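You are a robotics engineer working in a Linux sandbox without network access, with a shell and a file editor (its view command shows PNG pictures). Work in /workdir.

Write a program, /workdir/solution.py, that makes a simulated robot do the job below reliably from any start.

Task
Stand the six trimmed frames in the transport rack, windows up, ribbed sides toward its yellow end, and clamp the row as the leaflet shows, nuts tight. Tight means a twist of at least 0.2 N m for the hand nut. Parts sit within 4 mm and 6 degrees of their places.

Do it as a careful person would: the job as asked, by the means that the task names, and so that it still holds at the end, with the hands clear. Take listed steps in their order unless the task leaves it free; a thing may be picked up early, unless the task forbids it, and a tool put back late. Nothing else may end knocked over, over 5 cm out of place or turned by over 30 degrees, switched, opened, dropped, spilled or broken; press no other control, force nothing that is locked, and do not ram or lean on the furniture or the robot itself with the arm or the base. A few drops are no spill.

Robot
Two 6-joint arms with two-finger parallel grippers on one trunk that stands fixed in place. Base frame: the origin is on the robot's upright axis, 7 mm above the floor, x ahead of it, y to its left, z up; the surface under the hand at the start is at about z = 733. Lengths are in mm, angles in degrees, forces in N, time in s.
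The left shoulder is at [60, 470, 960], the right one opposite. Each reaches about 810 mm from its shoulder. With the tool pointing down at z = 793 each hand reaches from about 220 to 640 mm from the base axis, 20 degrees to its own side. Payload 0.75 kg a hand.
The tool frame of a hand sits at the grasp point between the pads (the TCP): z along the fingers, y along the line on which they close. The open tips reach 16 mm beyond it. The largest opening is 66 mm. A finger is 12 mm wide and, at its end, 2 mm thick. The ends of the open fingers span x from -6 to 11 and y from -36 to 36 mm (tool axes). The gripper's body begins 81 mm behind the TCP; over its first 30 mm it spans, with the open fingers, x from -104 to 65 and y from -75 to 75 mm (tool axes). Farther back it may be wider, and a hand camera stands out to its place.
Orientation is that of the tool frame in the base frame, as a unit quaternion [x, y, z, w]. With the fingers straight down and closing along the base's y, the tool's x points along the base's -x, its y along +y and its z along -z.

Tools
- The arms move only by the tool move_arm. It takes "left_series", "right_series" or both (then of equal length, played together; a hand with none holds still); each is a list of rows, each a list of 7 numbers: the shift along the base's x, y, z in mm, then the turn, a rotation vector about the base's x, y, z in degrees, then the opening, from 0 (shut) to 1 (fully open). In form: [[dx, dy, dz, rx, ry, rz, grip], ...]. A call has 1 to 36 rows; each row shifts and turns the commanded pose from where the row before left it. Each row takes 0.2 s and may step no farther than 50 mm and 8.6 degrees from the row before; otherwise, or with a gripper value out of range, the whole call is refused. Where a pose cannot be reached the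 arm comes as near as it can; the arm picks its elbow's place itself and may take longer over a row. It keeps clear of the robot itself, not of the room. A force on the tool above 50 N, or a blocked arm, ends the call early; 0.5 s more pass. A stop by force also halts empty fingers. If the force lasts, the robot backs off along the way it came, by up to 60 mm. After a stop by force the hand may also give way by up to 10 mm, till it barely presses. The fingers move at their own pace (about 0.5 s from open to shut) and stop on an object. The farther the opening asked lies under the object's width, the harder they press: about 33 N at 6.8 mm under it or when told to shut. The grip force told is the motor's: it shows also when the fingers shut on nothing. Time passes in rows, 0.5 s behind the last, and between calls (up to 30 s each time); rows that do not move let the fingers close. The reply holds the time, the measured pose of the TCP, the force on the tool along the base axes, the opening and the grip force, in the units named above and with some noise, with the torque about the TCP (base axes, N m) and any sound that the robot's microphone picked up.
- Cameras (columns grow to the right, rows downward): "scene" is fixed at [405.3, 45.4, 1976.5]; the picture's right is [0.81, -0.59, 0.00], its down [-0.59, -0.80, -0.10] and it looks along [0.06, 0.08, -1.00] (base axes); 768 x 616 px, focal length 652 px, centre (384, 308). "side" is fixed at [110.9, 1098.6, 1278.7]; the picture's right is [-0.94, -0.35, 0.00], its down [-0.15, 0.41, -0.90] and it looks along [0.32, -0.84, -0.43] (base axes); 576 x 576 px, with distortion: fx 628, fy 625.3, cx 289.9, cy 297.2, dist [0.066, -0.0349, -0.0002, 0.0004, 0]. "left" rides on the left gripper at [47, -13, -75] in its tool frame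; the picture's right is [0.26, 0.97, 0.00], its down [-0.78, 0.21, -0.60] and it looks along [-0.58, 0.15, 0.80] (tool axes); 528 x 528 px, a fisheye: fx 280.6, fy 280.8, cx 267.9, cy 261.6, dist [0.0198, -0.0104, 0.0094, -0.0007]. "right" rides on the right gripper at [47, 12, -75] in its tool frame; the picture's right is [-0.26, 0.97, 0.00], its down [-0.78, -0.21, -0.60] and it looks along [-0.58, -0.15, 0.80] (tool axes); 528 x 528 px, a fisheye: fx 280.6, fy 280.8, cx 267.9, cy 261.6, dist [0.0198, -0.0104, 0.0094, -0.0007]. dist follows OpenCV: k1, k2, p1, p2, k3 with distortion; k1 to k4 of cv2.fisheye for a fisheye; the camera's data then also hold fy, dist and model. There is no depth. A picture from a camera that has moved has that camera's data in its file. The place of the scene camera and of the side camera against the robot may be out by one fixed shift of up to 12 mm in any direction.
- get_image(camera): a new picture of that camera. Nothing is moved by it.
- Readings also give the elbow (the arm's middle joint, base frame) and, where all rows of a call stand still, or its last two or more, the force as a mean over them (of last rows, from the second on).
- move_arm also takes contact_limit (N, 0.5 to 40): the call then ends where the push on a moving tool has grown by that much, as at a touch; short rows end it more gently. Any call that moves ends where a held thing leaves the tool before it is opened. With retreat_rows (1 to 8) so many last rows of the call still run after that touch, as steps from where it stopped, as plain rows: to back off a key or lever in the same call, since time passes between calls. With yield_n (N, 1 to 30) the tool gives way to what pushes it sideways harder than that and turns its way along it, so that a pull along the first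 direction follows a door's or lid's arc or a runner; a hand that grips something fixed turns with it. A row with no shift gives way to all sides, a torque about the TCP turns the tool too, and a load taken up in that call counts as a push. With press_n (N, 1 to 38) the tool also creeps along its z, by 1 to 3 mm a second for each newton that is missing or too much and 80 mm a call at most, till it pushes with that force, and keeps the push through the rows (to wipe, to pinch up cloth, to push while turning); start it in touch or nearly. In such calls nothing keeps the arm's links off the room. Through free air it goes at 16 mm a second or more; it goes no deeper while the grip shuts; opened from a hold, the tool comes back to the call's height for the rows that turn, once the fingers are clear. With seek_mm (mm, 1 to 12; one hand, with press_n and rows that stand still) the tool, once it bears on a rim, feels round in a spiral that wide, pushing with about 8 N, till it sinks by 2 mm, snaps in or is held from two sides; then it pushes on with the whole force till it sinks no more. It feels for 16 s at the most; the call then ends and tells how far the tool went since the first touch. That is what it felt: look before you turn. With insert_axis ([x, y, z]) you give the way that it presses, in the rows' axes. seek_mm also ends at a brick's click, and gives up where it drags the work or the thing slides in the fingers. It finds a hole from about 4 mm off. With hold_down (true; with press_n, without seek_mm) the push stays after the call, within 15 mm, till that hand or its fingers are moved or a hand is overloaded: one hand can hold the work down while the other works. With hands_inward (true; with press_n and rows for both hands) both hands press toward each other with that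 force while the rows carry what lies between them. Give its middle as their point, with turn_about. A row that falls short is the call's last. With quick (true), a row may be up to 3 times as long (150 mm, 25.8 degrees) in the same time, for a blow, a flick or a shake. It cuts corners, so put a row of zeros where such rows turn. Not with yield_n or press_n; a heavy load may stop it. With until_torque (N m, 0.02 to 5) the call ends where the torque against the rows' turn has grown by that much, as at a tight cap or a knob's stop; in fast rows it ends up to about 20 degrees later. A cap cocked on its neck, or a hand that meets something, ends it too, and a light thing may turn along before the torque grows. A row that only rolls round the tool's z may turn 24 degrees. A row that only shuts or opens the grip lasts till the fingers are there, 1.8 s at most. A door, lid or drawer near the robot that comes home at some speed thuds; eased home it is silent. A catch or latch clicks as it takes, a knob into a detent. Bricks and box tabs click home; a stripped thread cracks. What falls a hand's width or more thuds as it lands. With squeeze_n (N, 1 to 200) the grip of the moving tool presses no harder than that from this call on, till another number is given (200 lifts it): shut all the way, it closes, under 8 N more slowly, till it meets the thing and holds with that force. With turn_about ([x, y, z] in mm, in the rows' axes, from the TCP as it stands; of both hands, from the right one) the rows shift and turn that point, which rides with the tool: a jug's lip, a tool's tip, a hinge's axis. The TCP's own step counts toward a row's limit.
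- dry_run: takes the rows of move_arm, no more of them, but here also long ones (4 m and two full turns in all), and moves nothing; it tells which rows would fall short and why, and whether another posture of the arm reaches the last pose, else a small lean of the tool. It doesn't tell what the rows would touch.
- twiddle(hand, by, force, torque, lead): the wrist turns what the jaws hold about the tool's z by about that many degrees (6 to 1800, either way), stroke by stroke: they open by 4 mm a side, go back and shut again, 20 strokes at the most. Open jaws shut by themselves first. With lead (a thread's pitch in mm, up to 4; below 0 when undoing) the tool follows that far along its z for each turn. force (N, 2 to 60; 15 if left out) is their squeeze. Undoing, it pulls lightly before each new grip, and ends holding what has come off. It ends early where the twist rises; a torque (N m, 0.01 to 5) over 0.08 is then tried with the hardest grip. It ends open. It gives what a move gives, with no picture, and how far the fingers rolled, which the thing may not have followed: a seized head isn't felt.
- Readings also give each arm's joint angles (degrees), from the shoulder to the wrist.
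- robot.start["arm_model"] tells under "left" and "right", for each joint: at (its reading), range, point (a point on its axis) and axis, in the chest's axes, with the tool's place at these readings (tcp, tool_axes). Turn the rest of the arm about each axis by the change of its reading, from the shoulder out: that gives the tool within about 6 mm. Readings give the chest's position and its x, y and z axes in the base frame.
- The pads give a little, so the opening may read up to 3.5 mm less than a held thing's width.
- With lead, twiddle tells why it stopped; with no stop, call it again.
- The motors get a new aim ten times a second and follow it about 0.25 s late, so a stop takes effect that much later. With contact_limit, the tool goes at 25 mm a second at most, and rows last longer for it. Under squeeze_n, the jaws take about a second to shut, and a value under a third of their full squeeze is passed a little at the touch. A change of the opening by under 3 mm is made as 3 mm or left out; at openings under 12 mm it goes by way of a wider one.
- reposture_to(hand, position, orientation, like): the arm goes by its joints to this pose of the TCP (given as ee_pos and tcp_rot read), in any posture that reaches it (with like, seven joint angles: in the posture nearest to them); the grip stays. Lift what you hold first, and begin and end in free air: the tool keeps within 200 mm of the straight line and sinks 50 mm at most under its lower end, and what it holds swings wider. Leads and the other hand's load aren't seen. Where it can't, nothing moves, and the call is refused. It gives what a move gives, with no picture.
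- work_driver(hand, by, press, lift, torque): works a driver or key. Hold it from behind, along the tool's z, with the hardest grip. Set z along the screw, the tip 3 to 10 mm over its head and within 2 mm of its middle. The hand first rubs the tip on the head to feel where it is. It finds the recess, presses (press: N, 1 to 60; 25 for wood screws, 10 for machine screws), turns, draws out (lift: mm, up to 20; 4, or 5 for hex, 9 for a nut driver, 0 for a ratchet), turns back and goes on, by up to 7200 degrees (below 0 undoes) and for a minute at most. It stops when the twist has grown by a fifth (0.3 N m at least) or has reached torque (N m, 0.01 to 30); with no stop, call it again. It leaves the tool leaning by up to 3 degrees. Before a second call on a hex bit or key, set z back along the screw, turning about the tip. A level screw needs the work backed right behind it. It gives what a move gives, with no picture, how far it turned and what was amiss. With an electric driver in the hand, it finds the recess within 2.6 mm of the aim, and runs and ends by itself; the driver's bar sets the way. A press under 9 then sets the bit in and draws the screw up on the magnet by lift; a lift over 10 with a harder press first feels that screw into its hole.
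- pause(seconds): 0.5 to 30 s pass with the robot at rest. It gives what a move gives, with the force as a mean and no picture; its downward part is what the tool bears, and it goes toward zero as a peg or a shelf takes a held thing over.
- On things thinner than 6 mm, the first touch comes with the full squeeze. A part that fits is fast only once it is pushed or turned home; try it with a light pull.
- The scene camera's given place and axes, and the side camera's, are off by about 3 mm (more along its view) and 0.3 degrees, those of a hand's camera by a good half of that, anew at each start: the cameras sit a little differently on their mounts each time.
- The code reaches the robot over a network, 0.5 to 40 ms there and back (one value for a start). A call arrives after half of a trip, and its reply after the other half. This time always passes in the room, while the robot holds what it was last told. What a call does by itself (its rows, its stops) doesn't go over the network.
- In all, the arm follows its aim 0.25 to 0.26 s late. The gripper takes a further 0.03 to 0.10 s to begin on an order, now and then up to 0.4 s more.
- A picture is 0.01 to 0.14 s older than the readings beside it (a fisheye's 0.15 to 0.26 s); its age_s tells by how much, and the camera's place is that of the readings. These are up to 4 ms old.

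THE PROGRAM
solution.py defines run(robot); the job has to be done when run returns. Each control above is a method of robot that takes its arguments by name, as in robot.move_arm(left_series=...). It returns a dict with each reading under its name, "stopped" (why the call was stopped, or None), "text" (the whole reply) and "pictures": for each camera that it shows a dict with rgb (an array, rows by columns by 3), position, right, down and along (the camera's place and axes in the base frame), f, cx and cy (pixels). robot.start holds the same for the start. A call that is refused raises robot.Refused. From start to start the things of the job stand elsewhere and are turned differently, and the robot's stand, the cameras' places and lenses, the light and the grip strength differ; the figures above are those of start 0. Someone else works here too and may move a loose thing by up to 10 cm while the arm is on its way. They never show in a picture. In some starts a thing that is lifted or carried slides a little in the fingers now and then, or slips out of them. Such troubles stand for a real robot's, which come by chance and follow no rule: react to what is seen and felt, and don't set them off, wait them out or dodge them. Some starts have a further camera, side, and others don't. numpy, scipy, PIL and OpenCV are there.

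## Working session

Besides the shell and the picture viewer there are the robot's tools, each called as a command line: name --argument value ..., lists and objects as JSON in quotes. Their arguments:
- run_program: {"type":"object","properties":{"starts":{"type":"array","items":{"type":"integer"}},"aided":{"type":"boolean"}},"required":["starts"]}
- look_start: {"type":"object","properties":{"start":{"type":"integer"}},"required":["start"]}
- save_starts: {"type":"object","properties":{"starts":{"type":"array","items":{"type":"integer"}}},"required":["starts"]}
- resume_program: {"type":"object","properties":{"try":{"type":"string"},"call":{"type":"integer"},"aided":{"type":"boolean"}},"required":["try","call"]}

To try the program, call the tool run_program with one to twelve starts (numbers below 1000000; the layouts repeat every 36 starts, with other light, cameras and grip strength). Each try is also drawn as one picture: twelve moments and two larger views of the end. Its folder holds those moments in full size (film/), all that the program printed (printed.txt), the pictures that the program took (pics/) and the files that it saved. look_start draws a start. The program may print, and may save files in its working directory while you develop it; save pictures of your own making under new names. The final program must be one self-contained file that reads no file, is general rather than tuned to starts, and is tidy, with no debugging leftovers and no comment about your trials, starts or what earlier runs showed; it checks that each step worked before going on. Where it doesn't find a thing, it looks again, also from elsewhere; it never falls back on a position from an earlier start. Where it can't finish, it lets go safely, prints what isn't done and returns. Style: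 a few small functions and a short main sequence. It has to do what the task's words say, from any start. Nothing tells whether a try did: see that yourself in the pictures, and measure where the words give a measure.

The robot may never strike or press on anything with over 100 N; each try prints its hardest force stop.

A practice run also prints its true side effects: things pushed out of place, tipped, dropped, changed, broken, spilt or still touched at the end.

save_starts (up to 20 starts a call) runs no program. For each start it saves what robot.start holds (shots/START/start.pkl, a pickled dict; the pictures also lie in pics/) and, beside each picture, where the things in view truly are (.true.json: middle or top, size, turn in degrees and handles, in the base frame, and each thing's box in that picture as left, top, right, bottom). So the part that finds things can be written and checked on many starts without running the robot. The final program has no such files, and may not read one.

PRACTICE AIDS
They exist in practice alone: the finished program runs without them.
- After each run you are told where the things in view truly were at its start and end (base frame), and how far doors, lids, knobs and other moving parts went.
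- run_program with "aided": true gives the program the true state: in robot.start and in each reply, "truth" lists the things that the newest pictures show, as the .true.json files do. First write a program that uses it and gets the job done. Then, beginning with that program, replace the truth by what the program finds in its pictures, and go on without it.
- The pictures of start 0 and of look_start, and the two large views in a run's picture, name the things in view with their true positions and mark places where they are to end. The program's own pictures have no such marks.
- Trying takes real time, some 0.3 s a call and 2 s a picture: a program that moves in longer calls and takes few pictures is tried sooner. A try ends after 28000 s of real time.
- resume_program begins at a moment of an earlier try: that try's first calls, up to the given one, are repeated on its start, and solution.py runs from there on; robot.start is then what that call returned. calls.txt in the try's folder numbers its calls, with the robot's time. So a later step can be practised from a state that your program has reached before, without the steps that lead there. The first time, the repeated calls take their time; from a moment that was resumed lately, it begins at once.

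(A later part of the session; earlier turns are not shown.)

```bash
cd /workdir && cat src/4_*.py
```

```text
# ---------------------------------------------------------------- what is believed, and pictures

JITTER, POOR_FIT = np.array([.3, .3, .3, .08, .08, .08]), .37


class World:
    """The robot, the things, and a Gaussian belief about everything that is not known exactly."""

    def __init__(self, robot):
        self.robot, self.things, self.colours, self.last_shot = robot, [], COLOURS.copy(), {}
        self.state, self.cov = np.zeros(0), np.zeros((0, 0))
        self.height = self.depends_on = self.unknowns([10])
        self.scene_error = self.unknowns([6, 6, 8, .3, .3, .3])
        self.jitters = [self.unknowns(JITTER) for _ in range(3)]
        self.arms = [Arm(self, "left"), Arm(self, "right")]
        self.pose_errors = [self.unknowns(np.zeros(6)) for _ in range(17)]
        self.first_cov = self.cov.copy()

    def unknowns(self, sigma):
        index = len(self.state) + np.arange(len(sigma))
        self.state, self.cov = np.pad(self.state, (0, len(sigma))), np.pad(self.cov, (0, len(sigma)))
        self.reset(index, sigma)
        return index

    def reset(self, index, sigma):
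        self.state[index] = self.cov[index] = self.cov[:, index] = 0
        self.loosen(index, sigma)

    def loosen(self, index, sigma):
        self.cov[index, index] += np.square(sigma) + 1e-8

    def frame(self, state):
        """The table top."""
        return pose((740 + state[..., self.height]) * Z)

    @property
    def table(self):
        return self.frame(self.state)

    @property
    def rack(self):
        return self.things[0]

    def all(self, kind):
        return [thing for thing in self.things if thing.kind == kind]

    def solids(self, without=None):
        fixed = [(SHAPES["table"], self.table), (SHAPES["platform"], pose())]
        return fixed + [(thing.shape, thing.pose) for thing in self.things if thing is not without]


class Thing:
    """A rigid thing that rests on the table or rides on the rack or in a hand."""

    def __init__(self, world, kind, M, sigma):
        self.world, self.kind, self.seat = world, kind, None
        self.error = next(error for error in world.pose_errors if all(error is not t.error for t in world.things))
        self.put(M, world, sigma)
        world.things.append(self)

    def put(self, M, carrier, sigma):
        self.carrier, self.local = carrier, inv(carrier.frame(self.world.state)) @ M
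        self.freedom, self.depends_on = np.sign(sigma), np.r_[self.error, carrier.depends_on]
        self.pivot = place_of(self.local) * (carrier not in self.world.arms)
        self.shape = SHAPES["squashed pad" if self.kind == "pad" and carrier in self.world.arms else self.kind]
        self.world.reset(self.error, sigma)

    def doubt(self, shift, angle):
        self.world.loosen(self.error, self.freedom * np.repeat([shift, angle], 3))

    def frame(self, state):
        error = pose(self.pivot + state[..., self.error[:3]], state[..., self.error[3:]]) @ pose(-self.pivot)
        return self.carrier.frame(state) @ error @ self.local

    @property
    def pose(self):
        return self.frame(self.world.state)


class Shot:
    """A picture with its lens and the arms' postures."""

    def __init__(self, world, arm=None):
        name, at_rest = arm.name if arm else "scene", world.robot.pause(seconds=.5)
        for one in world.arms:
            one.note(at_rest)
        data = world.robot.get_image(camera=name)["pictures"][name]
        self.world, self.arm, self.rgb = world, arm, cv2.GaussianBlur(np.float32(data["rgb"]), (0, 0), .7)
        self.focal, self.centre = np.array([data["f"], data.get("fy", data["f"])]), np.array([data["cx"], data["cy"]])
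        self.bulge = [*data["dist"][::-1], 1] if arm else None
        self.told = pose(data["position"], spin_of(np.transpose([data["right"], data["down"], data["along"]])))
        self.postures = {one: (one.read, one.opening) for one in world.arms}
        self.jitter, world.last_shot[arm] = world.jitters[0], self
        self.clear = self.clear_view()

    def imagined(self, q):
        """What this hand's camera would take in from another posture."""
        view, arm = copy.copy(self), self.arm
        view.postures = {arm: (q - arm.offsets, 66), arm.other: (arm.other.read, arm.other.opening)}
        view.clear = view.clear_view()
        return view

    def distance(self, M):
        """From the hand's camera; the scene camera counts as near to everything."""
        return gap(self.pose, M)[0] if self.arm else 0

    def blurred(self, sigma):
        return cv2.GaussianBlur(self.rgb, (0, 0), sigma)

    def frame(self, state):
        if self.arm:
            error = state[..., self.arm.mount_error]
            nominal = self.arm.fk(self.postures[self.arm][0] + state[..., self.arm.joint_error]) @ self.arm.mount
        else:
            error, nominal = state[..., self.world.scene_error], self.told
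        error = error + state[..., self.jitter]
        return nominal @ pose(error[..., :3], error[..., 3:])

    @property
    def pose(self):
        return self.frame(self.world.state)

    def project(self, points):
        """Pixels of points in the camera's frame."""
        radius = np.hypot(points[..., 0], points[..., 1]) + 1e-9
        angle = np.arctan2(radius, points[..., 2]).clip(0, 1.5)
        size = angle * np.polyval(self.bulge, angle ** 2) if self.arm else np.tan(angle)
        return self.centre + self.focal * points[..., :2] * (size / radius)[..., None]

    def pixels(self, points):
        return self.project(apply(inv(self.pose), points))

    def clear_view(self):
        """1 where neither an arm nor the rim of the lens is in the way."""
        mask = np.full(self.rgb.shape[:2], not self.arm, np.uint8)
        cv2.circle(mask, self.centre.astype(int).tolist(), 295, 1, -1)
        to_camera = inv(self.pose)
        for arm, (read, opening) in self.postures.items():
            for block in arm.blocks(read + arm.offsets, opening):
                local = apply(to_camera, block)
                local = local[(unit(local)[:, 2] > .4) & (local[:, 2] > 12)]
                if len(local):
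                    cv2.fillConvexPoly(mask, cv2.convexHull(np.int32(self.project(local))), 0)
        return cv2.erode(mask, np.ones((11, 11)), borderValue=0)


def lookup(image, pixels):
    flat = np.float32(pixels).reshape(-1, 2)
    rows = np.pad(flat, ((0, 512 - len(flat) % 512), (0, 0))).reshape(-1, 512, 2)
    values = cv2.remap(image, rows, None, cv2.INTER_LINEAR).reshape(-1, *image.shape[2:])
    return values[:len(flat)].reshape(pixels.shape[:-1] + image.shape[2:])


def first_hit(solids, eye, points):
    """Depth and paint of what is seen from the eye toward each point."""
    rays = unit(points - eye)
    depth, paint = np.full(len(rays), 1e5), np.full(len(rays), WALL)
    for shape, M in solids:
        new_depth, new_paint = shape.hit((eye - place_of(M)) @ M[:3, :3], rays @ M[:3, :3])
        depth, paint = np.minimum(depth, new_depth), np.where(new_depth < depth, new_paint, paint)
    return depth, paint


def visible_edges(thing, eye, solids):
    """Edge points of a thing that lie between two paints: places, sideways steps, both paints."""
    M = thing.pose
    local_eye = (eye - place_of(M)) @ M[:3, :3]
    points, along = thing.shape.edges(local_eye, np.clip(norm(local_eye) / 55, 2, 7))
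    distance = norm(points - local_eye, axis=1)
    aside = np.cross(along, unit(points - local_eye))
    steep, aside = norm(aside, axis=1) > .2, unit(aside) * (distance[:, None] / 280).clip(0, 2)
    probes = apply(M, np.vstack([points, points + aside, points - aside]))
    depth, paint = (v.reshape(3, -1) for v in first_hit(solids, eye, probes))
    keep = steep & (depth[0] > distance - .5) & (paint[1] != paint[2])
    return points[keep], aside[keep], paint[1:, keep]


class Outline:
    """The edges of one thing as one picture should show them; near edges are measured in larger pixels."""

    def __init__(self, shot, thing, solids):
        world, eye, self.shot, self.thing = shot.world, place_of(shot.pose), shot, thing
        self.points, aside, paints = visible_edges(thing, eye, solids)
        places = apply(thing.pose, np.array([self.points, self.points + aside]))
        (here, beside), (a, b) = shot.pixels(places), world.colours[paints]
        self.contrast = unit(unit(a) - unit(b) + (a - b) / norm(a + b, axis=1, keepdims=True))
        self.normals = unit(beside - here) * (180 / norm(places[0] - eye, axis=1, keepdims=True)).clip(1, 3)
        self.shiny = (paints == STEEL).any(0)
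        seen = np.flatnonzero((lookup(shot.clear, here) > 0) & (a != b).any(1))
        self.keep(np.sort(seen[np.unique(np.c_[here // 4, self.normals > 0][seen], axis=0, return_index=True)[1]]))
        camera = np.r_[shot.arm.joint_error, shot.arm.mount_error] if shot.arm else world.scene_error
        self.index = np.unique(np.r_[camera, thing.depends_on, shot.jitter])
        self.trust = 1 / (.5 + len(self.points) / 120)

    def keep(self, some):
        self.points, self.normals = self.points[some], self.normals[some]
        self.contrast, self.shiny = self.contrast[some], self.shiny[some]

    def pixels(self, state):
        return self.shot.project(apply(inv(self.shot.frame(state)) @ self.thing.frame(state), self.points))

    def slopes(self, state):
        """How far each edge moves across itself, in pixels, per unit of each unknown."""
        result = np.zeros((len(self.points), len(state)))
        moved = self.pixels(state + .01 * np.eye(len(state))[self.index]) - self.pixels(state)
        result[:, self.index] = ((moved * self.normals).sum(2) / (self.normals ** 2).sum(1)).T / .01
        return result

    def strength(self, image, pixels, width):
        step = lookup(image, pixels + width * self.normals) - lookup(image, pixels - width * self.normals)
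        return np.where(self.shiny, .6 * norm(step, axis=-1), (step * self.contrast).sum(-1))

    def match(self, reach):
        """For each edge point: how far off the picture's edge lies, and whether there is one."""
        shifts = np.arange(-reach - 1, reach + 1.1, .5)
        profile = self.strength(self.shot.rgb, self.pixels(self.shot.world.state) + shifts[:, None, None] * self.normals, 1)
        peaks = profile[2:-2] * (profile[2:-2] >= np.maximum(profile[1:-3], profile[3:-1]))
        best = (peaks * np.exp(-.5 * (shifts[2:-2, None] / reach) ** 2)).argmax(0) + 2
        before, peak, after = (profile[best + d, np.arange(len(best))] for d in (-2, 0, 2))
        return shifts[best] + np.clip(.5 * (after - before) / (2 * peak - before - after).clip(1e-6), -.5, .5), peaks.max(0) > 6

    def fitting(self):
        miss, found = self.match(4)
        return found & (abs(miss) < 1.3)


def outlines_of(shots, things):
    solids = shots[0].world.solids()
    outlines = (Outline(shot, thing, solids) for shot in shots for thing in things)
    return [outline for outline in outlines if len(outline.points) >= 8]


def fitting_edges(shots, things):
    return np.concatenate([[], *[outline.fitting() for outline in outlines_of(shots, things)]])


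def hunt(shots, things):
    """Shift the belief to where the things fit the blurred pictures best, by a narrowing random search."""
    world, outlines = shots[0].world, outlines_of(shots, things)
    if not outlines:
        return
    total, (variances, axes) = sum(len(o.points) for o in outlines), np.linalg.eigh(world.cov)
    for outline in outlines:
        outline.keep(slice(None, None, 1 + total // 300))
    root, slopes = axes * np.sqrt(variances.clip(0)), np.vstack([o.slopes(world.state) for o in outlines])
    _, sizes, ways = np.linalg.svd(slopes @ root / len(slopes) ** .5, full_matrices=False)
    root, spread = root @ ways[sizes > .2].T, norm(sizes)
    best, scale = np.zeros((1, root.shape[1])), 1.2
    while scale * spread > 1:
        blur, count = np.clip(scale * spread / 3, 1, 6), int(np.clip(250 * scale * spread, 500, 4000))
        draws = np.vstack([best, RNG.choice(best, count) + scale * RNG.normal(size=(count, root.shape[1]))])
        strengths = [o.strength(o.shot.blurred(blur), o.pixels(world.state + draws @ root.T), blur) for o in outlines]
        cost = (.003 + .5 / total) * (draws ** 2).sum(1) - np.tanh(np.hstack(strengths) / 30).mean(1)
        best, scale = np.pad(draws[np.argsort(cost)[:10]], ((0, 3), (0, 0))), scale * .55
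    world.state = world.state + root @ best[0]


def fit_edges(world, outlines, prior, reach):
    """One robust Kalman step from the prior; returns the covariance that goes with it."""
    if not outlines:
        world.state = prior
        return world.cov
    slopes = np.vstack([o.slopes(world.state) for o in outlines])
    miss, found = np.hstack([o.match(reach) for o in outlines])
    trust = found * np.concatenate([np.full(len(o.points), o.trust) for o in outlines])
    target, left = miss + slopes @ (world.state - prior), miss
    for _ in range(5):
        weighted = slopes.T * trust / (1 + (3 * left / reach) ** 2)
        cov = np.linalg.solve(np.eye(len(prior)) + world.cov @ (weighted @ slopes), world.cov)
        step = cov @ (weighted @ target)
        left = target - slopes @ step
    world.state = prior + step
    return (cov + cov.T) / 2


def absorb(shots, focus=()):
    """Improve the belief by up to three pictures, after a search for the things in focus."""
    world = shots[0].world
    for shot, jitter in zip(shots, world.jitters):
        shot.jitter = jitter
        world.reset(jitter, JITTER)
    for thing in world.things:
        thing.doubt(.12, .04)
    prior = world.state.copy()
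    hunt(shots, focus)
    fit_edges(world, outlines_of(shots, world.things), prior, 5)
    outlines = outlines_of(shots, world.things)
    for reach in (3, 2, 2):
        cov = fit_edges(world, outlines, prior, reach)
        outlines = [outline for outline in outlines if outline.fitting().mean() > POOR_FIT]
    world.cov = cov


def spot(shots, thing, doubts):
    """Absorb pictures, starting over with the next doubt about the thing until it fits; returns the fit, 0 to 1."""
    world, results = thing.world, []
    before, group = (world.state, world.cov), [one for one in world.things if thing in (one, one.carrier)]
    for attempt, doubt in enumerate(doubts):
        world.state, world.cov = map(np.copy, before)
        thing.doubt(*doubt)
        absorb(shots, group)
        fit = np.mean([.5, *fitting_edges(shots, group)])
        results.append((fit - .1 * attempt, fit, world.state, world.cov))
        if fit > .7:
            break
    _, fit, *after = max(results, key=first)
    world.state, world.cov = after if fit > POOR_FIT else before
    return fit
```

```bash
cd /workdir && cat src/5_*.py src/6_*.py
```

```text
# ---------------------------------------------------------------- finding the things

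AWAY = np.array([-45., -20, 100, 0, 90, 0])
LOOKOUTS = [((330, 560), (330, 480), -60), ((470, 620), (470, 560), 0), ((490, 540), (490, 500), 40),
            ((470, 460), (470, 440), 80), ((490, 380), (490, 380), 120), ((470, 300), (470, 320), 60),
            ((320, 380), (330, 340), -40), ((330, 200), (460, 0), -100), ((400, 130), (460, 20), 0),
            ((520, 210), (540, 60), 120)]


def lookout(arm, eye, target, roll):
    """A posture in which the camera looks down on the table from above all things."""
    table, side = place_of(arm.world.table), np.array([1, -arm.side, 1])
    postures = aimed(arm, table + side * (*eye, 400) + RNG.normal(size=(400, 3)) * 8, table + side * (*target, 0))
    postures = sorted(postures[in_reach(postures)], key=lambda q: abs(q[5] - roll))
    high = (q for q in postures if all(np.vstack(arm.blocks(on_way, 66)[:-1])[:, 2].min() > table[2] + 290
                                       for on_way in np.linspace(arm.q, q, 10)[1:]))
    return next(high, arm.q)


def survey(world):
    """Pictures of the whole table: by the scene camera, then by both hands as they sweep over it."""
    follow({arm: [np.r_[arm.q[0], AWAY[1:]], AWAY] for arm in world.arms}, 50)
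    shots = [Shot(world)]
    for views in zip(LOOKOUTS, LOOKOUTS[::-1]):
        follow({arm: [lookout(arm, *view)] for arm, view in zip(world.arms, views)}, 60)
        for arm in world.arms:
            arm.learn()
            shots.append(Shot(world, arm))
    return shots


def paints_in(shot):
    """The paint of each pixel; WALL where the view is not clear."""
    def looks(rgb):
        return np.concatenate([6 * unit(rgb + 8), np.log(norm(rgb, axis=-1, keepdims=True) + 20)], -1)

    table = table_colour(shot)
    samples = np.vstack([table / 2, table, COLOURS[BLACK:STEEL]])
    return cKDTree(looks(samples)).query(looks(shot.rgb))[1].clip(TABLE) * shot.clear


def table_colour(shot):
    rgb = np.vstack([shot.rgb[::4, ::4].reshape(-1, 3), shot.world.colours[TABLE]])
    return np.median(rgb[(rgb[:, 0] < .7 * rgb[:, 1]) & (rgb[:, 1] > 45)], axis=0)


class Evidence:
    """For each cell of the space over the table, how well the pictures agree on each paint."""
    LOW, CELL, COUNT = np.array([130, -720, 7]), np.array([5, 5, 14]), np.array([175, 295, 13])

    def __init__(self, shots):
        self.shots, self.world, self.table = shots, shots[0].world, shots[0].world.table
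        self.cells = self.LOW + self.CELL * grid(*map(np.arange, self.COUNT))
        votes = np.zeros((len(self.cells), len(COLOURS)), np.float32)
        for shot in shots:
            paints = paints_in(shot)
            column, row = np.int32(shot.pixels(apply(self.table, self.cells)) + .5).clip(0, np.flip(paints.shape) - 1).T
            votes[np.arange(len(votes)), paints[row, column]] += 1
        share = votes / (votes[:, TABLE:].sum(1, keepdims=True) + .05 * len(shots))
        share[:, [BLACK, WHITE, GREY]] += share[:, [GREY, GREY, WHITE]] * [.3, .7, .7]
        self.value = share - np.minimum(4 * share[:, [TABLE]], 1) * (share + .3)
        bare = cv2.erode(np.uint8(share[:, TABLE].reshape(self.COUNT)[..., 0] > .5), None)
        patches = cv2.findContours(bare, cv2.RETR_EXTERNAL, cv2.CHAIN_APPROX_SIMPLE)[0]
        rim = np.vstack([patch[:, 0, ::-1] for patch in patches if cv2.contourArea(patch) > 1000])
        self.rim = self.LOW[:2] + self.CELL[:2] * rim

    def vacant(self, ruled_out):
        """For each cell: is it over the work top, and neither over a known thing nor over a place that is ruled out?"""
        plan, top = np.zeros(self.COUNT[:2], np.uint8), np.vstack([self.rim, self.rim + (150, 0)])
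        known = [apply(thing.pose, thing.shape.corners) for thing in self.world.things if thing.kind != "board"]
        for area in [top] + known + ruled_out:
            corners = np.int32((area[:, :2] - self.LOW[:2]) / self.CELL[:2] + .5)
            cv2.fillConvexPoly(plan, cv2.convexHull(corners[:, ::-1].copy()), int(area is top))
        return np.repeat(plan.ravel(), self.COUNT[2])[:, None]

    def index(self, points):
        steps = np.int32((points - self.LOW) / self.CELL + .5)
        return np.ravel_multi_index(np.moveaxis(steps, -1, 0), self.COUNT, mode="clip")

    def search(self, shape, rest, ruled_out):
        """Score and pose of the best place for a shape that rests this way: its paint inside it, not around it."""
        value, (pairs, paints) = np.where(self.vacant(ruled_out), self.value, -.3), self.probes(shape, rest)
        likely = (self.cells[:, 2] <= pairs[0, :, 2].max() + 1) * value[:, paints[0]].clip(0) ** 3 + 1e-9
        poses = pose(RNG.choice(self.cells, 15000, p=likely / likely.sum()) * (1, 1, 0))
        anchors = RNG.choice(pairs[0, paints == paints[0]], len(poses))
        poses = (poses @ turn(Z, RNG.uniform(0, 360, len(poses))) @ pose(anchors * (-1, -1, 0)))[:, None]
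        for used, kept in zip((18, 36, 60, 90, 120, 240, 360, 360, 360), (200, 80, 40, 20, 8, 4, 2, 1, 1)):
            inside, outside = (value[self.index(apply(poses, side[:used])), paints[:used]] for side in pairs)
            scores = (inside - outside / 2).mean(2)
            best = poses[np.arange(len(poses)), scores.argmax(1)][np.argsort(-scores.max(1))[:kept]]
            x, y, angle = RNG.normal(size=(3, kept, 30)) * RNG.random((3, kept, 30)) * (np.arange(30) > 0) * 120 / used ** .5
            angle = angle * 80 / np.ptp(shape.corners) + 180 * (np.arange(30) > 26)
            poses = best[:, None] @ pose(np.stack([x, y, 0 * x], -1), angle[..., None] * Z)
        return scores.max(), self.table @ best[0] @ rest

    def probes(self, shape, rest):
        """Pairs of points just inside and just outside the shape, as many across each of its axes, and their paints."""
        corners = apply(rest, shape.corners)
        points = RNG.uniform(corners.min(0), corners.max(0), (20000, 3))
        points[:, 2] = self.cells[self.index(points), 2]
        inside, axes = apply(inv(rest), points), RNG.integers(3, size=len(points))
        outside = inside + np.eye(3)[axes] * RNG.choice([-12, 12], (len(points), 1))
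        across = (shape.distance(inside) < 0) & (shape.distance(outside) > 1) & (apply(rest, outside)[:, 2] > 0)
        paints = shape.paint[(abs(inside[:, None] - shape.mid) - shape.half).max(2).argmin(1)]
        paints = np.where(paints == YELLOW, YELLOW, shape.paint[0])
        groups = [np.flatnonzero(across & (paints == paint) & (axes == axis))
                  for paint in np.unique(paints)[::-1] for axis in range(3)]
        some = np.transpose([np.resize(group, 360) for group in groups if len(group)]).ravel()
        return apply(rest, np.array([inside[some], outside[some]])), paints[some]


def resting(kind, tip=0, height=0):
    """The pose of a thing that is tipped about its x and rests over the table's origin."""
    return pose((height - apply(turn(X, tip), SHAPES[kind].corners)[:, 2].min()) * Z) @ turn(X, tip)


STOCK = {"rack": (1, [(0,)]), "leaflet": (1, [(60,)]), "pad": (2, [(0,)]), "bar": (1, [(0,)]),
         "frame": (6, [(90,), (0,)]), "board": (1, [(0,)]), "tube": (2, [(0, 10)]), "nut": (2, [(0,)])}
ON_TABLE, TURNED_ROUND = np.array([2, 2, 0, 0, 0, 1]), pose(-14 * Z, 180 * Y)


def nearest(shots, M):
    return sorted(shots, key=lambda shot: shot.distance(M))


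def leeway(M):
    """How a loose thing may differ from a pose: in all ways unless it lies level."""
    return ON_TABLE + (abs(M[2, :3]).max() < 1 - 1e-9)


def lookalikes(thing):
    """A standing frame has much the same outline when it faces the other way."""
    return [thing.pose] + [thing.pose @ TURNED_ROUND] * int(thing.kind == "frame" and thing.pose[2, 1] > .9)


def try_out(shots, kind, M):
    """Fit a thing to the edges near a pose; returns by how many points the fitting edges lead, their share, the pose."""
    world = shots[0].world
    before, world.cov = (world.state.copy(), world.cov), world.cov / 1000
    thing = Thing(world, kind, M, 4 * leeway(M))
    near = nearest(shots, M)[:10]
    hunt(near, [thing])
    fitting = fitting_edges(near, [thing])
    M = world.things.pop().pose
    world.state, world.cov = before
    return (fitting - .4).sum(), fitting.sum() / (len(fitting) + 30), M


def pick_out(evidence, kind, guesses=()):
    """Add the most convincing thing of this kind to the world, if there is one."""
    shape, tried = SHAPES[kind], [try_out(evidence.shots, kind, M) for M in guesses]
    while len(tried) < 5 and max(tried, key=first, default=(0, 0))[1] < .6 - .05 * len(tried):
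        ruled_out = [apply(M, shape.corners) for _, share, M in tried[len(guesses):] if share < .2]
        score, M = max((evidence.search(shape, resting(kind, *way), ruled_out) for way in STOCK[kind][1]), key=first)
        tried.append(try_out(evidence.shots, kind, M) if score > .16 else (-np.inf, 0, M))
    _, share, M = max(tried, key=first)
    if share > .3:
        Thing(evidence.world, kind, M, 4 * leeway(M))


def refit(world, shots):
    for thing in world.things:
        if not thing.seat:
            thing.doubt(6, 2)
    for shot in nearest(shots, world.rack.pose):
        absorb([shot])


def complete(evidence, kinds):
    for kind in kinds:
        for _ in range(STOCK[kind][0] - len(evidence.world.all(kind))):
            pick_out(evidence, kind)


def find_things(world, shots, kinds):
    """Confirm each loose thing where it was, or else find it anew, and add those that are missing."""
    evidence = Evidence(shots)
    world.area = Delaunay(evidence.rim)
    for _ in range(2):
        for thing in [thing for thing in world.things[1:] if not thing.seat]:
            world.things.remove(thing)
            pick_out(evidence, thing.kind, lookalikes(thing))
        complete(evidence, kinds)


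def get_bearings(world, shots):
    """Calibrate the arms from scratch, first by what the scene camera shows, then by the brighter things."""
    world.things, world.state, world.cov = [], 0 * world.state, world.first_cov.copy()
    world.colours[TABLE] = table_colour(shots[0])
    complete(Evidence(shots[:1]), ["rack", "leaflet", "bar", "pad", "board", "nut"])
    if not world.all("rack"):
        raise Trouble("the rack is not to be seen")
    spot(shots[:1], world.rack, [(10, 3)] * 3)
    for arm in world.arms:
        own = [shot for shot in nearest(shots, world.rack.pose) if shot.arm is arm]
        hunt(own, world.things)
        for shot in own:
            absorb([shot])
    find_things(world, shots, [kind for kind in STOCK if kind != "frame"])
    world.cov = world.first_cov.copy()


# ---------------------------------------------------------------- free space, paths and views

SPARE, BACK_OFF, DOUBTS = 6, pose(-45 * Z), [(1, 1), (4, 4), (10, 10)]


class Space:
    """The room that an arm has, as it is believed now; the other arm may be thought of in another posture."""

    def __init__(self, arm, without=None, other=None):
        self.arm, self.solids = arm, arm.world.solids(without or arm.held)
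        corners = np.array([apply(M, shape.corners) for shape, M in self.solids])
        self.low, self.high = corners.min(1) - 45, corners.max(1) + 45
        self.other = cKDTree(np.vstack(arm.other.blocks(arm.other.q if other is None else other, 40)))
        carrying = arm.held and not without
        self.load = apply(inv(arm.tool) @ arm.held.pose, arm.held.shape.points) if carrying else np.zeros((0, 3))

    def distances(self, points, table=True):
        """How far each point is from all things, 45 mm at most."""
        least = np.full(len(points), 45.)
        about = ((points.max(0) > self.low) & (points.min(0) < self.high)).all(1)
        about[0] &= table
        for (shape, M), low, high in itertools.compress(zip(self.solids, self.low, self.high), about):
            near = ((points > low) & (points < high)).all(1)
            if near.any():
                least[near] = np.minimum(least[near], shape.distance((points[near] - place_of(M)) @ M[:3, :3]))
        return least

    def clearance(self, q, opening=None):
        """The least distance of the arm and its load from anything; all but the fingertips get a margin."""
        blocks = self.arm.blocks(q, opening or self.arm.opening)
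        tips = np.vstack(blocks[:4] + [apply(self.arm.fk(q), self.load)])
        points = np.vstack([tips] + blocks[4:])
        to_things = self.distances(points) - 4.5 * (np.arange(len(points)) >= len(tips))
        return min(to_things.min(), self.other.query(points[::3], distance_upper_bound=60)[0].min() - 20)

    def room(self, tool, width):
        """The clearance of the open hand as it goes to a grasp and back."""
        least = np.inf
        for q in self.arm.ik(line(tool @ BACK_OFF @ pose(-22 * Z), tool, 3))[::-1]:
            if least > 0:
                least = min(least, self.clearance(q, width + SPARE) - .5)
        return least


def route(arm, goal):
    """Joint angles to pass through on a free way to the goal, found by growing a tree from each end."""
    space, ends = Space(arm), np.array([arm.q, goal])
    tight, places = np.array([space.clearance(q) - 1 for q in ends]), place_of(arm.fk(ends))
    attempt = 0

    def free(a, b):
        share, length = 0, abs(b - a) @ [11, 11, 8, 5, 6, 3] + 1e-6
        while share < 1:
            q = a + share * (b - a)
            away = (norm(places - place_of(arm.fk(q)), axis=1) - attempt / 2).clip(0)
            spare = space.clearance(q) - min(18, *(tight + .12 * away))
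            if spare < 0:
                return False
            share += (8 + spare) / length
        return True

    def shortened(path):
        last = next(k for k in range(len(path) - 1, 0, -1) if k == 1 or free(path[0], path[k]))
        return [path[last]] + (shortened(path[last:]) if last < len(path) - 1 else [])

    if tight[1] < -2 or not in_reach(goal, slack=4):
        raise Trouble(f"the {arm.name} arm has no room at its goal")
    if free(*ends):
        return [goal]
    trees = [[ends[0]]], [[goal]]
    for attempt in range(1500):
        mine, theirs = trees[attempt % 2], trees[1 - attempt % 2]
        branch = mine[int(len(mine) * RNG.random() ** .6)]
        M, size = arm.fk(branch[-1]), RNG.uniform(15, 130)
        way = Z * RNG.uniform(0, 2) + (unit(arm.shoulder - place_of(M)) + RNG.normal(size=3)) * RNG.random() ** 2
        q = arm.ik(pose(size * unit(way)) @ M) + RNG.normal(size=6) * size / 8 * (RNG.random() < attempt / 600)
        if in_reach(q, slack=2) and free(q, branch[-1]):
            mine.append(branch + [q])
            partner = min(theirs, key=lambda path: norm(path[-1] - q) * RNG.random() / len(path))
            if free(partner[-1], q):
                path = mine[-1] + partner[::-1]
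                return shortened(path[::-1] if attempt % 2 else path)
    raise Trouble(f"the {arm.name} arm finds no free way")


def travel(arm, goal):
    if abs(goal - arm.q).max() > 1:
        for q in route(arm, goal):
            follow({arm: [q]}, 32 if arm.held else 55)
        arm.learn()


def aimed(arm, eyes, point):
    """Postures, rolled at random, in which the camera sees the point past the fingers from these places."""
    x, y, z = unit(point - eyes).T
    sight = pose(eyes) @ turn(Z, np.degrees(np.arctan2(y, x))) @ turn(Y, np.degrees(np.arccos(z)))
    return arm.ik(sight @ turn(Z, RNG.uniform(0, 360, len(eyes))) @ turn(X, -22) @ inv(arm.mount))


def knowledge(view, thing):
    """The information that a view gives about the thing's pose."""
    outline = Outline(view, thing, thing.world.solids())
    slopes = outline.slopes(thing.world.state)[:, thing.error] * thing.freedom
    return slopes.T @ slopes * outline.trust


def viewpoints(arm, point, eyes):
    """Some free postures that look at the point, near ones first, and not from the side of these eyes."""
    sights = unit(RNG.normal(size=(3000, 3)) + .4 * Z)
    distance = RNG.uniform(150, 480, len(sights))
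    postures, space = aimed(arm, point + sights * distance[:, None], point), Space(arm)
    effort = distance + norm(postures - arm.q, axis=1) / 3 - 70 * RNG.gumbel(size=len(sights))
    effort += sum(4000 * (sights @ unit(eye - point) - .7).clip(0) for eye in eyes)
    usable = in_reach(postures) & (sights[:, 2] > .1)
    free = (q for q in postures[usable][np.argsort(effort[usable])] if space.clearance(q, 66) > 25)
    return list(itertools.islice(free, 16)) or [arm.q]


def best_view(thing, point, taken):
    """The free arm and the posture whose picture would add most to those taken."""
    world, known = thing.world, sum((knowledge(shot, thing) for shot in taken), 2 * np.eye(6))
    eyes = [place_of(shot.pose) for shot in taken]
    views = [(np.linalg.slogdet(known + knowledge(world.last_shot[arm].imagined(q), thing))[1] - norm(q - arm.q) / 200, arm, q)
             for arm in world.arms if not arm.held for q in viewpoints(arm, point, eyes)]
    return max(views, key=first)[1:]


def pictures_of(thing, point=None):
    """Two pictures of a thing by free hands, and one by the hand that holds it."""
    world, shots = thing.world, []
    for _ in range(2):
        arm, q = best_view(thing, apply(thing.pose, thing.shape.corners).mean(0) if point is None else point, shots)
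        travel(arm, q)
        arm.grip(66)
        shots.append(Shot(world, arm))
    return shots + [Shot(world, arm) for arm in world.arms if arm.held]


def confirm(shots, *things):
    for thing in things:
        if spot(shots, thing, DOUBTS) < .45:
            raise Trouble(f"a {thing.kind} is not where it should be")


def glance(arm, thing):
    """Whether the thing is where it should be, as seen by this hand from where it is."""
    return spot([Shot(arm.world, arm)], thing, [(.3, .3)]) > .55
```

```bash
cd /workdir && cat src/7_*.py src/8_*.py src/9_*.py
```

```text
# ---------------------------------------------------------------- grasps and stopovers

def grasps(point, closing, approach, width, tilts, cost=0, leans=(0,)):
    """Tool poses in a thing's frame, tilted about the closing line, with their widths and costs."""
    base = pose(point, spin_of(np.transpose([np.cross(closing, approach), closing, approach])))
    return [(base @ turn(X, lean) @ turn(Y, tilt) @ pose(-9 * Z, roll * Z), width, cost + (tilt / 70) ** 2 + abs(lean) / 12)
            for tilt, lean, roll in itertools.product(tilts, leans, (0, 180))]


def fitting(kind, *families):
    """Those grasps in which the open hand is clear of the thing itself."""
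    body, distance = np.vstack(PALM + [apply(mount, CAMERA) for mount in MOUNTS.values()]), SHAPES[kind].distance
    good = [(M, width, cost) for M, width, cost in itertools.chain(*families) if distance(apply(M, body)).min() > 6
            and distance(apply(M, np.vstack(fingers(width + SPARE) + fingers(width + 2 * SPARE)))).min() > 1.5]
    return [np.array(column) for column in zip(*good)]


SWEEP = range(-60, 61, 10)
GRASPS = {
    "frame": fitting("frame", *[grasps((x, 67, -10), Z, -Y, 16, SWEEP, abs(x) / 40) for x in (-35, 0, 25)],
                     *[grasps((x, 68, -s * 3 - 10), Y, s * Z, 14.5, SWEEP, 1 + abs(x) / 60)
                       for x in (-35, 0, 25) for s in (-1, 1)],
                     grasps((0, 68, -7), Y, -Z, 19, range(-40, 41, 20), 3, (-20, -12, 12, 20)),
                     grasps((0, -74, 16), Y, -Z, 4, range(-30, 31, 15), 4, (-12, -6, 0, 6, 12))),
    "pad": fitting("pad", grasps((0, 0, 33), X, -Z, 18, SWEEP), grasps((0, 44, 37), X, -Z, 18, (-8, 0, 8)),
                   grasps((0, 80, 37), X, -unit(Y + Z), 18, range(-30, 31, 5))),
    "tube": fitting("tube", *[grasps(z * Z, Y, -Z, 20, range(0, 91, 10), (68 - z) / 100) for z in (68, 40, 0)]),
    "bar": fitting("bar", *[grasps((x, 0, 3 + abs(lean) / 3.5), Y, -Z, 30 + abs(lean) / 6, range(-50, 51, 5), x / 15, [lean])
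                            for x in (0, 12) for lean in (-20, -14, -7, 0, 7, 14, 20)]),
    "nut": fitting("nut", grasps(2.5 * Z, Y, -Z, 30, range(0, 71, 5))),
}
ROUND = turn(Z, np.arange(0, 360, 15))
SYMMETRIES = {"frame": pose()[None], "pad": pose(spin=180 * np.array([0 * X, X, Y, Z])), "bar": turn(Z, [0, 180]),
              "tube": np.vstack([ROUND, ROUND @ turn(X, 180)]), "nut": ROUND}


def strain(q):
    """The cost of a posture: a stretched arm is less exact."""
    cost = 15 / (q[..., 2] - 18).clip(1) + (q[..., 1] / 66) ** 16 + (q[..., 3] / 200) ** 2 + (q[..., 5] / 190) ** 6
    return np.where(in_reach(q), cost, np.inf)


Hold = collections.namedtuple("Hold", "cost arm grasp width")


def holds_at(thing, M, *also, among=None):
    """For each arm and kind of grasp, the best hold on the thing at M that also reaches the further poses."""
    tools, widths, costs = among or GRASPS[thing.kind]
    ways, holds = SYMMETRIES[thing.kind] @ tools[:, None], {}
    needed = np.array([M @ ways @ BACK_OFF] + [place @ ways for place in (M, *also)])
    for arm in thing.world.arms:
        space = Space(arm, thing, AWAY)
        for k, strains in enumerate(strain(arm.ik(needed)).max(0)):
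            for way in np.argsort(strains)[:np.isfinite(strains).sum()]:
                room = space.room(M @ ways[k, way], widths[k])
                if room > 0:
                    hold = Hold(strains[way] + costs[k] / 2 + 4 / (room + 1), arm, ways[k, way], widths[k])
                    holds[arm, k] = min(holds.get((arm, k), hold), hold, key=first)
                if room > 3:
                    break
    return holds


def raised(M, height):
    return pose(height * Z) @ M


def in_shadow(world, M, start):
    """Whether a place is abreast of the rack, and so far beyond its middle or farther."""
    x, y, _ = np.moveaxis(place_of(inv(world.rack.pose) @ M), -1, 0)
    return (abs(x) < 240) & (y * np.sign(world.rack.pose[0, 1]) > start)


def stopovers(thing, count):
    """Poses in which the thing rests on free table."""
    world, corners = thing.world, thing.shape.corners + 8 * np.sign(thing.shape.corners)
    poses = pose(RNG.uniform((200, -600, 0), (720, 650, 0), (count, 3)), np.outer(RNG.uniform(0, 360, count), Z))
    poses = world.table @ poses @ RNG.choice([resting(thing.kind, tip * (thing.kind == "frame")) for tip in (0, 90)], count)
    poses = poses[(world.area.find_simplex(apply(poses, corners)[..., :2]) >= 0).all(1)]
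    space = Space(world.arms[0], thing)
    for point in thing.shape.surface(45):
        poses = poses[space.distances(apply(poses, point[None])[:, 0], table=False) > 22] if len(poses) else poses
    return poses


def meeting_places(thing, count):
    """Poses in the air between the arms."""
    poses = pose(RNG.uniform((300, -120, 200), (520, 120, 380), (count, 3)), RNG.normal(size=(count, 3)) * 10)
    tips = RNG.uniform(0, 180 if thing.kind == "frame" else 360, count)
    return thing.world.table @ poses @ turn(Z, RNG.uniform(0, 360, count)) @ turn(X, tips)


def draw_holds(thing, holds, poses):
    """A hold drawn at random for each pose, cheap ones more often: costs, holds, tool poses."""
    costs, symmetries = np.array([hold.cost for hold in holds]), RNG.choice(SYMMETRIES[thing.kind], len(poses))
    drawn = RNG.choice(len(holds), len(poses), p=np.exp(-costs) / np.exp(-costs).sum())
    tools = poses @ symmetries @ np.array([hold.grasp for hold in holds])[drawn]
    strains = strain(holds[0].arm.ik(np.array([tools, tools @ BACK_OFF, raised(tools, 45)]))).max(0)
    return costs[drawn] + strains, [holds[k] for k in drawn], tools


Exchange = collections.namedtuple("Exchange", "cost old new pose in_air")


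def exchange(thing, takes, leaves, in_air):
    """The cheapest change from one of these holds to one of those, if there is any."""
    places = meeting_places(thing, 15000) if in_air else stopovers(thing, 15000)
    if not len(places):
        return None
    poses = RNG.choice(places, 15000)
    (cost, old, old_tools), (more, new, new_tools) = (draw_holds(thing, holds, poses) for holds in (takes, leaves))
    apart = norm(place_of((old_tools - new_tools) @ pose(-40 * Z)), axis=1)
    cost += more + ((110 / (apart + 1)) ** 3 if in_air else 2 + in_shadow(thing.world, poses, -160))
    for k in np.argsort(cost)[:min(200, np.isfinite(cost).sum())]:
        ends = (old[k], old_tools[k]), (new[k], new_tools[k])
        if all(Space(hold.arm, thing, other.arm.ik(its_tool) if in_air else AWAY).room(tool, hold.width) > 10 * in_air
               for (hold, tool), (other, its_tool) in (ends, ends[::-1])):
            M = old_tools[k] @ inv(old[k].grasp)
            if not in_air or Space(old[k].arm, thing).distances(apply(M, thing.shape.points)).min() > 25:
                return Exchange(cost[k], old[k], new[k]._replace(grasp=inv(M) @ new_tools[k]), M, in_air)
    return None


def best_exchange(thing, takes, leaves, ways=(False, True)):
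    """By way of the table or from hand to hand in the air, whichever is cheaper."""
    givers, takers = ([list(group) for _, group in itertools.groupby(holds, lambda hold: hold.arm)] for holds in (takes, leaves))
    found = [exchange(thing, old, new, in_air) for old, new, in_air in itertools.product(givers, takers, ways)
             if not in_air or (old[0].arm is not new[0].arm and thing.kind not in ("bar", "nut"))]
    return min(filter(None, found), key=first, default=None)


def any_holds(thing):
    return [Hold(cost, arm, grasp, width) for arm in thing.world.arms for grasp, width, cost in zip(*GRASPS[thing.kind])]


# ---------------------------------------------------------------- taking and putting

IN_HAND, IN_RACK = [1, 1, 1, 1.5, 2.5, 1.5], [1, 1, 1, .5, .5, .5]


def go(arm, tool):
    if not arm.other.held:
        travel(arm.other, AWAY)
    travel(arm, arm.ik(tool))


def open_around(arm, thing, tool):
    """Open so that the fingers have most room there, on their inner and their outer sides."""
    space = Space(arm, thing)
    arm.grip(arm.width + max(range(SPARE, 21, 2), key=lambda spare: min(
        spare / 2, 1 + space.distances(apply(tool, np.vstack(fingers(arm.width + spare))) + 8 * Z).min())))


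def let_go(arm, M, carrier, sigma):
    thing, arm.held = arm.held, None
    thing.put(M, carrier, sigma)
    open_around(arm, thing, arm.tool)
    glide(arm, arm.tool @ BACK_OFF)
    arm.learn()


def approach(thing, hold):
    open_around(hold.arm, thing, thing.pose @ hold.grasp)
    go(hold.arm, thing.pose @ hold.grasp @ BACK_OFF)
    return glance(hold.arm, thing)


def take(thing, hold):
    """Grip a thing and lift it, or take it over from the other hand."""
    arm, arm.width = hold.arm, hold.width
    if not approach(thing, hold):
        confirm(pictures_of(thing), thing)
        approach(thing, hold)
    settle(arm, thing.pose @ hold.grasp @ pose(-24 * Z), 1.5)
    settle(arm, thing.pose @ hold.grasp, 1.2)
    arm.grip(0)
    if not hold.width / 3 - 2 < arm.opening < hold.width + 5:
        raise Trouble(f"the fingers missed a {thing.kind}")
    arm.held = thing
    if arm.other.held:
        let_go(arm.other, thing.pose, arm, IN_HAND)
    else:
        thing.put(thing.pose, arm, IN_HAND)
        glide(arm, raised(arm.tool, 45), 8)
        arm.learn()
    glance(arm, thing)


def lose(arm):
    """Expect a thing that has left the fingers on whatever lies beneath."""
    thing, space = arm.held, Space(arm)
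    falling = raised(thing.pose, -np.arange(0, 900, 3)[:, None])
    M = next((M for M in falling if space.distances(apply(M, thing.shape.points)).min() < 0), thing.pose)
    thing.put(M, arm.world, leeway(M))
    arm.held = None


def hold_of(arm):
    return Hold(0, arm, arm.grasp, arm.width)


def lowest_points(arm, M):
    """The corners that the held thing stands on at M, in the tool's frame."""
    corners = arm.held.shape.corners
    return apply(inv(arm.grasp), corners[np.argsort(apply(M, corners)[:, 2])[:4]])


def set_down(arm, M):
    local = inv(arm.world.table) @ M
    go(arm, raised(M, 30) @ arm.grasp)
    if not glance(arm, arm.held):
        confirm(pictures_of(arm.held), arm.held)
    M = arm.world.table @ local
    settle(arm, raised(M, 7) @ arm.grasp, 1.5, lowest_points(arm, M))
    glide(arm, raised(M, -3) @ arm.grasp, 4)
    let_go(arm, M, arm.world, 1.5 * ON_TABLE)


def put_aside(arm):
    swap = best_exchange(arm.held, [hold_of(arm)], any_holds(arm.held), ways=[False])
    if not swap:
        raise Trouble(f"there is no place to put a {arm.held.kind} down")
    set_down(arm, swap.pose)


def takes_of(thing):
    return holds_at(thing, thing.pose, raised(thing.pose, 45))


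def examine(thing):
    """Take a close look at a loose thing."""
    world, shots = thing.world, pictures_of(thing)
    world.things.remove(thing)
    *_, M = max((try_out(shots, thing.kind, M) for M in lookalikes(thing)), key=first)
    world.things.append(thing)
    thing.put(M, world, leeway(M))
    confirm(shots, thing)


def clear_behind_rack(world):
    """Fetch small parts from behind the rack before the frames bar the way to them."""
    for thing in world.all("nut"):
        if not thing.seat and in_shadow(world, thing.pose, 90) and takes_of(thing):
            examine(thing)
            for hold in sorted(takes_of(thing).values(), key=first)[:1]:
                take(thing, hold)
                put_aside(hold.arm)


# ---------------------------------------------------------------- filling the rack

Seat = collections.namedtuple("Seat", "kind local depth slant", defaults=[pose()])
UPRIGHT, BAR_Z, PITCH, FIRST_TURN = turn(Z, 90) @ turn(X, 90), FLOOR + 158, 1.25, 45
SEATS = [*[Seat("frame", pose((x, 0, FLOOR + 75)) @ UPRIGHT, WALLS - FLOOR) for x in range(-105, 106, 42)],
         *[Seat("pad", pose((s * 138.3, 0, FLOOR + 45)), WALLS - FLOOR - 2, pose(-42 * Z, s * 8 * Y) @ pose(45 * Z))
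           for s in (-1, 1)],
         *[Seat("tube", pose((x, 0, FLOOR + 78)), STUD_TOP - FLOOR) for x in (-STUD_X, STUD_X)],
         Seat("bar", pose(BAR_Z * Z), STUD_TOP - BAR_Z + 2),
         *[Seat("nut", pose((x, 0, STUD_TOP + 5)), 3) for x in (-STUD_X, STUD_X)]]
NUDGES = pose(1.2 * np.vstack([0 * X, 0 * X, turn(Z, [0, 180, 60, 240, 120, 300])[:, :3, 0]]))


def leaves_of(thing, seat, among=None):
    M = thing.world.rack.pose @ seat.local @ seat.slant
    return holds_at(thing, M, raised(M, seat.depth + 8), M @ turn(Z, -FIRST_TURN * (seat.kind == "nut")), among=among)


def choose(world, seat):
    """A loose thing for the seat, the hold to pick it up in, and the holds in which it can go in."""
    rack = world.rack.pose
    loose = [thing for thing in world.all(seat.kind) if not thing.seat]
    for thing in sorted(loose, key=lambda thing: ((inv(rack) @ thing.pose)[0, 3] > 0, gap(thing.pose, rack @ seat.local)[0])):
        examine(thing)
        takes, leaves = takes_of(thing), leaves_of(thing, seat)
        if takes and leaves:
            easiest = min(takes.values(), key=first)
            plans = [(takes[key].cost + leaves[key].cost, takes[key]) for key in takes if key in leaves] + [(99, easiest)]
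            if min(plans, key=first)[0] > easiest.cost + min(leaves.values(), key=first).cost + 3:
                plans.append(best_exchange(thing, takes.values(), leaves.values()))
            return thing, min(filter(None, plans), key=first)[1], leaves.values()
    raise Trouble(f"no {seat.kind} can be taken to its place")


def fetch(world, seat):
    """Get a thing into a hand that can seat it; returns the arm and which way round the thing goes in."""
    thing, hold, leaves = choose(world, seat)
    for _ in range(4):
        take(thing, hold)
        arm = hold.arm
        leave = leaves_of(thing, seat, among=(arm.grasp[None], [arm.width], [0])).get((arm, 0))
        if leave:
            return arm, leave.grasp @ inv(arm.grasp)
        swap = best_exchange(thing, [hold_of(arm)], leaves) or best_exchange(thing, [hold_of(arm)], any_holds(thing))
        if not swap:
            break
        if swap.in_air:
            go(arm, swap.pose @ arm.grasp)
        else:
            set_down(arm, swap.pose)
        hold = swap.new
    raise Trouble(f"no hand gets a hold that lets a {seat.kind} go in")


def poke(arm, M, depth):
    """Lower the held thing onto M for as long as it follows; returns how far above M it stays."""
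    settle(arm, raised(M, depth + 4) @ arm.grasp, .5, lowest_points(arm, M))
    for goal in [goal for goal in (depth - 8, depth - 16, *range(depth - 24, 0, -25)) if goal > 0] + [-4.5]:
        if goal < depth - 30:
            travel(arm.other, AWAY)
        glide(arm, raised(M, goal) @ arm.grasp, 4)
        height = (arm.held.pose - M)[2, 3]
        if height > goal + 4.5:
            break
    return height


def thread_takes(arm):
    """Give the nut a first turn on its stud and try it with a light pull."""
    glide(arm, raised(arm.held.pose, -5) @ pose(spin=-FIRST_TURN * arm.held.pose[2, :3]) @ arm.grasp, 30)
    start = arm.tool
    glide(arm, raised(start, 9), 4)
    return (arm.tool - start)[2, 3] < 5.5


def insert(arm, local, depth):
    """Feel the held thing into its place in the rack."""
    thing, rack = arm.held, arm.world.rack
    go(arm, raised(rack.pose @ local, depth + 10) @ arm.grasp)
    for nudge in [*NUDGES] * 2:
        confirm(pictures_of(thing, apply(arm.tool, lowest_points(arm, rack.pose @ local)).mean(0)), thing, rack)
        if poke(arm, rack.pose @ nudge @ local, depth) < 4 and (thing.kind != "nut" or thread_takes(arm)):
            return
        glide(arm, raised(rack.pose @ nudge @ local, depth + 10) @ arm.grasp, 8)
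    raise Trouble(f"a {thing.kind} does not go in")


def sits(thing, seat):
    """Whether the thing is in its seat, by position and by how upright it stands."""
    confirm(pictures_of(thing), thing.world.rack, thing)
    local = inv(thing.world.rack.pose) @ thing.pose
    upright = abs(local[2, :3] @ seat.local[2, :3]) > np.cos(np.radians(5))
    return upright and gap(local, seat.local)[0] < (10 if thing.kind == "tube" else 4)


def fill(world, seat):
    arm, way_round = fetch(world, seat)
    thing, rack = arm.held, world.rack
    insert(arm, seat.local @ seat.slant @ way_round, seat.depth)
    let_go(arm, rack.pose @ seat.local @ way_round, rack, IN_RACK)
    if not any(sits(thing, seat) for _ in range(3)):
        raise Trouble(f"a {seat.kind} does not sit in its place")
    thing.seat = seat


def longest_stroke(arm, nut):
    """Tool poses, around the nut's middle and 8 degrees apart, of the longest clockwise turn that the arm can make."""
    space, best = Space(arm, nut, AWAY), []
    top = place_of(nut.world.rack.pose @ nut.seat.local)
    for grasp in GRASPS["nut"][0]:
        ring, stroke = pose(2 * Z) @ turn(Z, -np.arange(0, 720, 8)) @ grasp, []
        low, high = (arm.ik(pose(top + height * Z) @ ring) for height in (-9, 3))
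        usable = in_reach(low) & in_reach(high) & (abs(low - np.roll(low, 1, 0)).max(1) < 25) & (high[:, 2] > 30)
        for tool, q, fine in zip(ring, low, usable) if usable.sum() > 2 * len(best) else ():
            stroke = stroke + [tool] if fine and space.clearance(q, 46) > 1 else []
            best = max(best, stroke, key=len)
    return np.array(best)


def turn_nut(arm, nut, stroke):
    """One stroke; returns whether the twist stopped it."""
    nut.world.rack.doubt(1.5, .5)
    glance(arm, nut)
    centre, sinking = place_of(nut.pose), np.outer(np.arange(len(stroke)), Z) * PITCH / 45
    settle(arm, pose(centre) @ stroke[0], 1.2)
    arm.grip(0)
    try:
        follow({arm: arm.ik(pose(centre - sinking) @ stroke)}, 40, until_torque=.2)
        nut.local, stopped = pose(-sinking[-1]) @ nut.local, False
    except Trouble as stop:
        if "torque" not in str(stop) and "left the tool" not in str(stop):
            raise
        stopped = True
    arm.grip(46)
    way_back = arm.ik(pose(centre + 4 * Z) @ stroke)
    follow({arm: way_back[:norm(way_back - arm.q, axis=1).argmin() + 1:3][::-1]}, 100)
    arm.learn()
    return stopped


def tighten(nut):
    """Turn a nut until it is down on the bar and the twist has stopped two strokes in a row."""
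    rack, stops = nut.world.rack, 0
    stroke, arm = max(((longest_stroke(arm, nut), arm) for arm in nut.world.arms), key=lambda way: len(way[0]))
    if len(stroke) < 4:
        raise Trouble("no hand can turn a nut")
    nut.put(rack.pose @ pose((nut.seat.local[0, 3], 0, (inv(rack.pose) @ nut.pose)[2, 3])), rack, [.1, .1, 1, 0, 0, 0])
    arm.width = 30
    arm.grip(46)
    go(arm, pose(place_of(nut.pose)) @ stroke[0] @ BACK_OFF)
    for _ in range(450 // (len(stroke) - 1)):
        stops = (stops + 1) * turn_nut(arm, nut, stroke)
        if stops >= 2 and (inv(rack.pose) @ nut.pose)[2, 3] < BAR_Z + 20:
            glide(arm, arm.tool @ BACK_OFF)
            return
    raise Trouble("a nut does not come tight")


# ---------------------------------------------------------------- the job

def look_around(world):
    shots = survey(world)
    if any(thing.seat for thing in world.things):
        spot(nearest(shots, world.rack.pose)[:3], world.rack, [(2, 1), (10, 4), (30, 10), (60, 20)])
    else:
        get_bearings(world, shots)
    refit(world, shots)
    find_things(world, shots, STOCK)
    refit(world, shots)
    for kind, (count, _) in STOCK.items():
        if len(world.all(kind)) < count:
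            raise Trouble(f"a {kind} is not to be seen")


def withdraw(arm):
    """Put down what the hand still holds and fold the arm away."""
    with contextlib.suppress(Trouble):
        if arm.held and arm.opening > arm.width / 3 - 2:
            glide(arm, raised(arm.tool, 15))
            spot(pictures_of(arm.held), arm.held, DOUBTS)
            put_aside(arm)
    with contextlib.suppress(Trouble):
        if arm.held:
            lose(arm)
        arm.grip(max(arm.jaws, arm.width + SPARE))
        if Space(arm).clearance(arm.q) < 10:
            glide(arm, arm.tool @ BACK_OFF)
    with contextlib.suppress(Trouble):
        travel(arm, AWAY)


def empty_seats(world):
    return [seat for seat in SEATS if all(thing.seat is not seat for thing in world.things)]


def assemble(world):
    for seat in empty_seats(world):
        if seat.kind == "frame":
            clear_behind_rack(world)
        fill(world, seat)
    for nut in (world.all("nut") * 2)[:3]:
        tighten(nut)


def run(robot):
    world = World(robot)
    for arm in world.arms:
        arm.resync()
    for _ in range(10):
        try:
            look_around(world)
            assemble(world)
            print("The row is clamped.")
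            return
        except (Trouble, robot.Refused) as trouble:
            print("Trouble:", trouble)
        finally:
            for arm in sorted(world.arms, key=lambda arm: bool(arm.held)):
                withdraw(arm)
    print("Not done:", *[f"a {seat.kind} is not in place," for seat in empty_seats(world)], "the nuts are not tight.")
```

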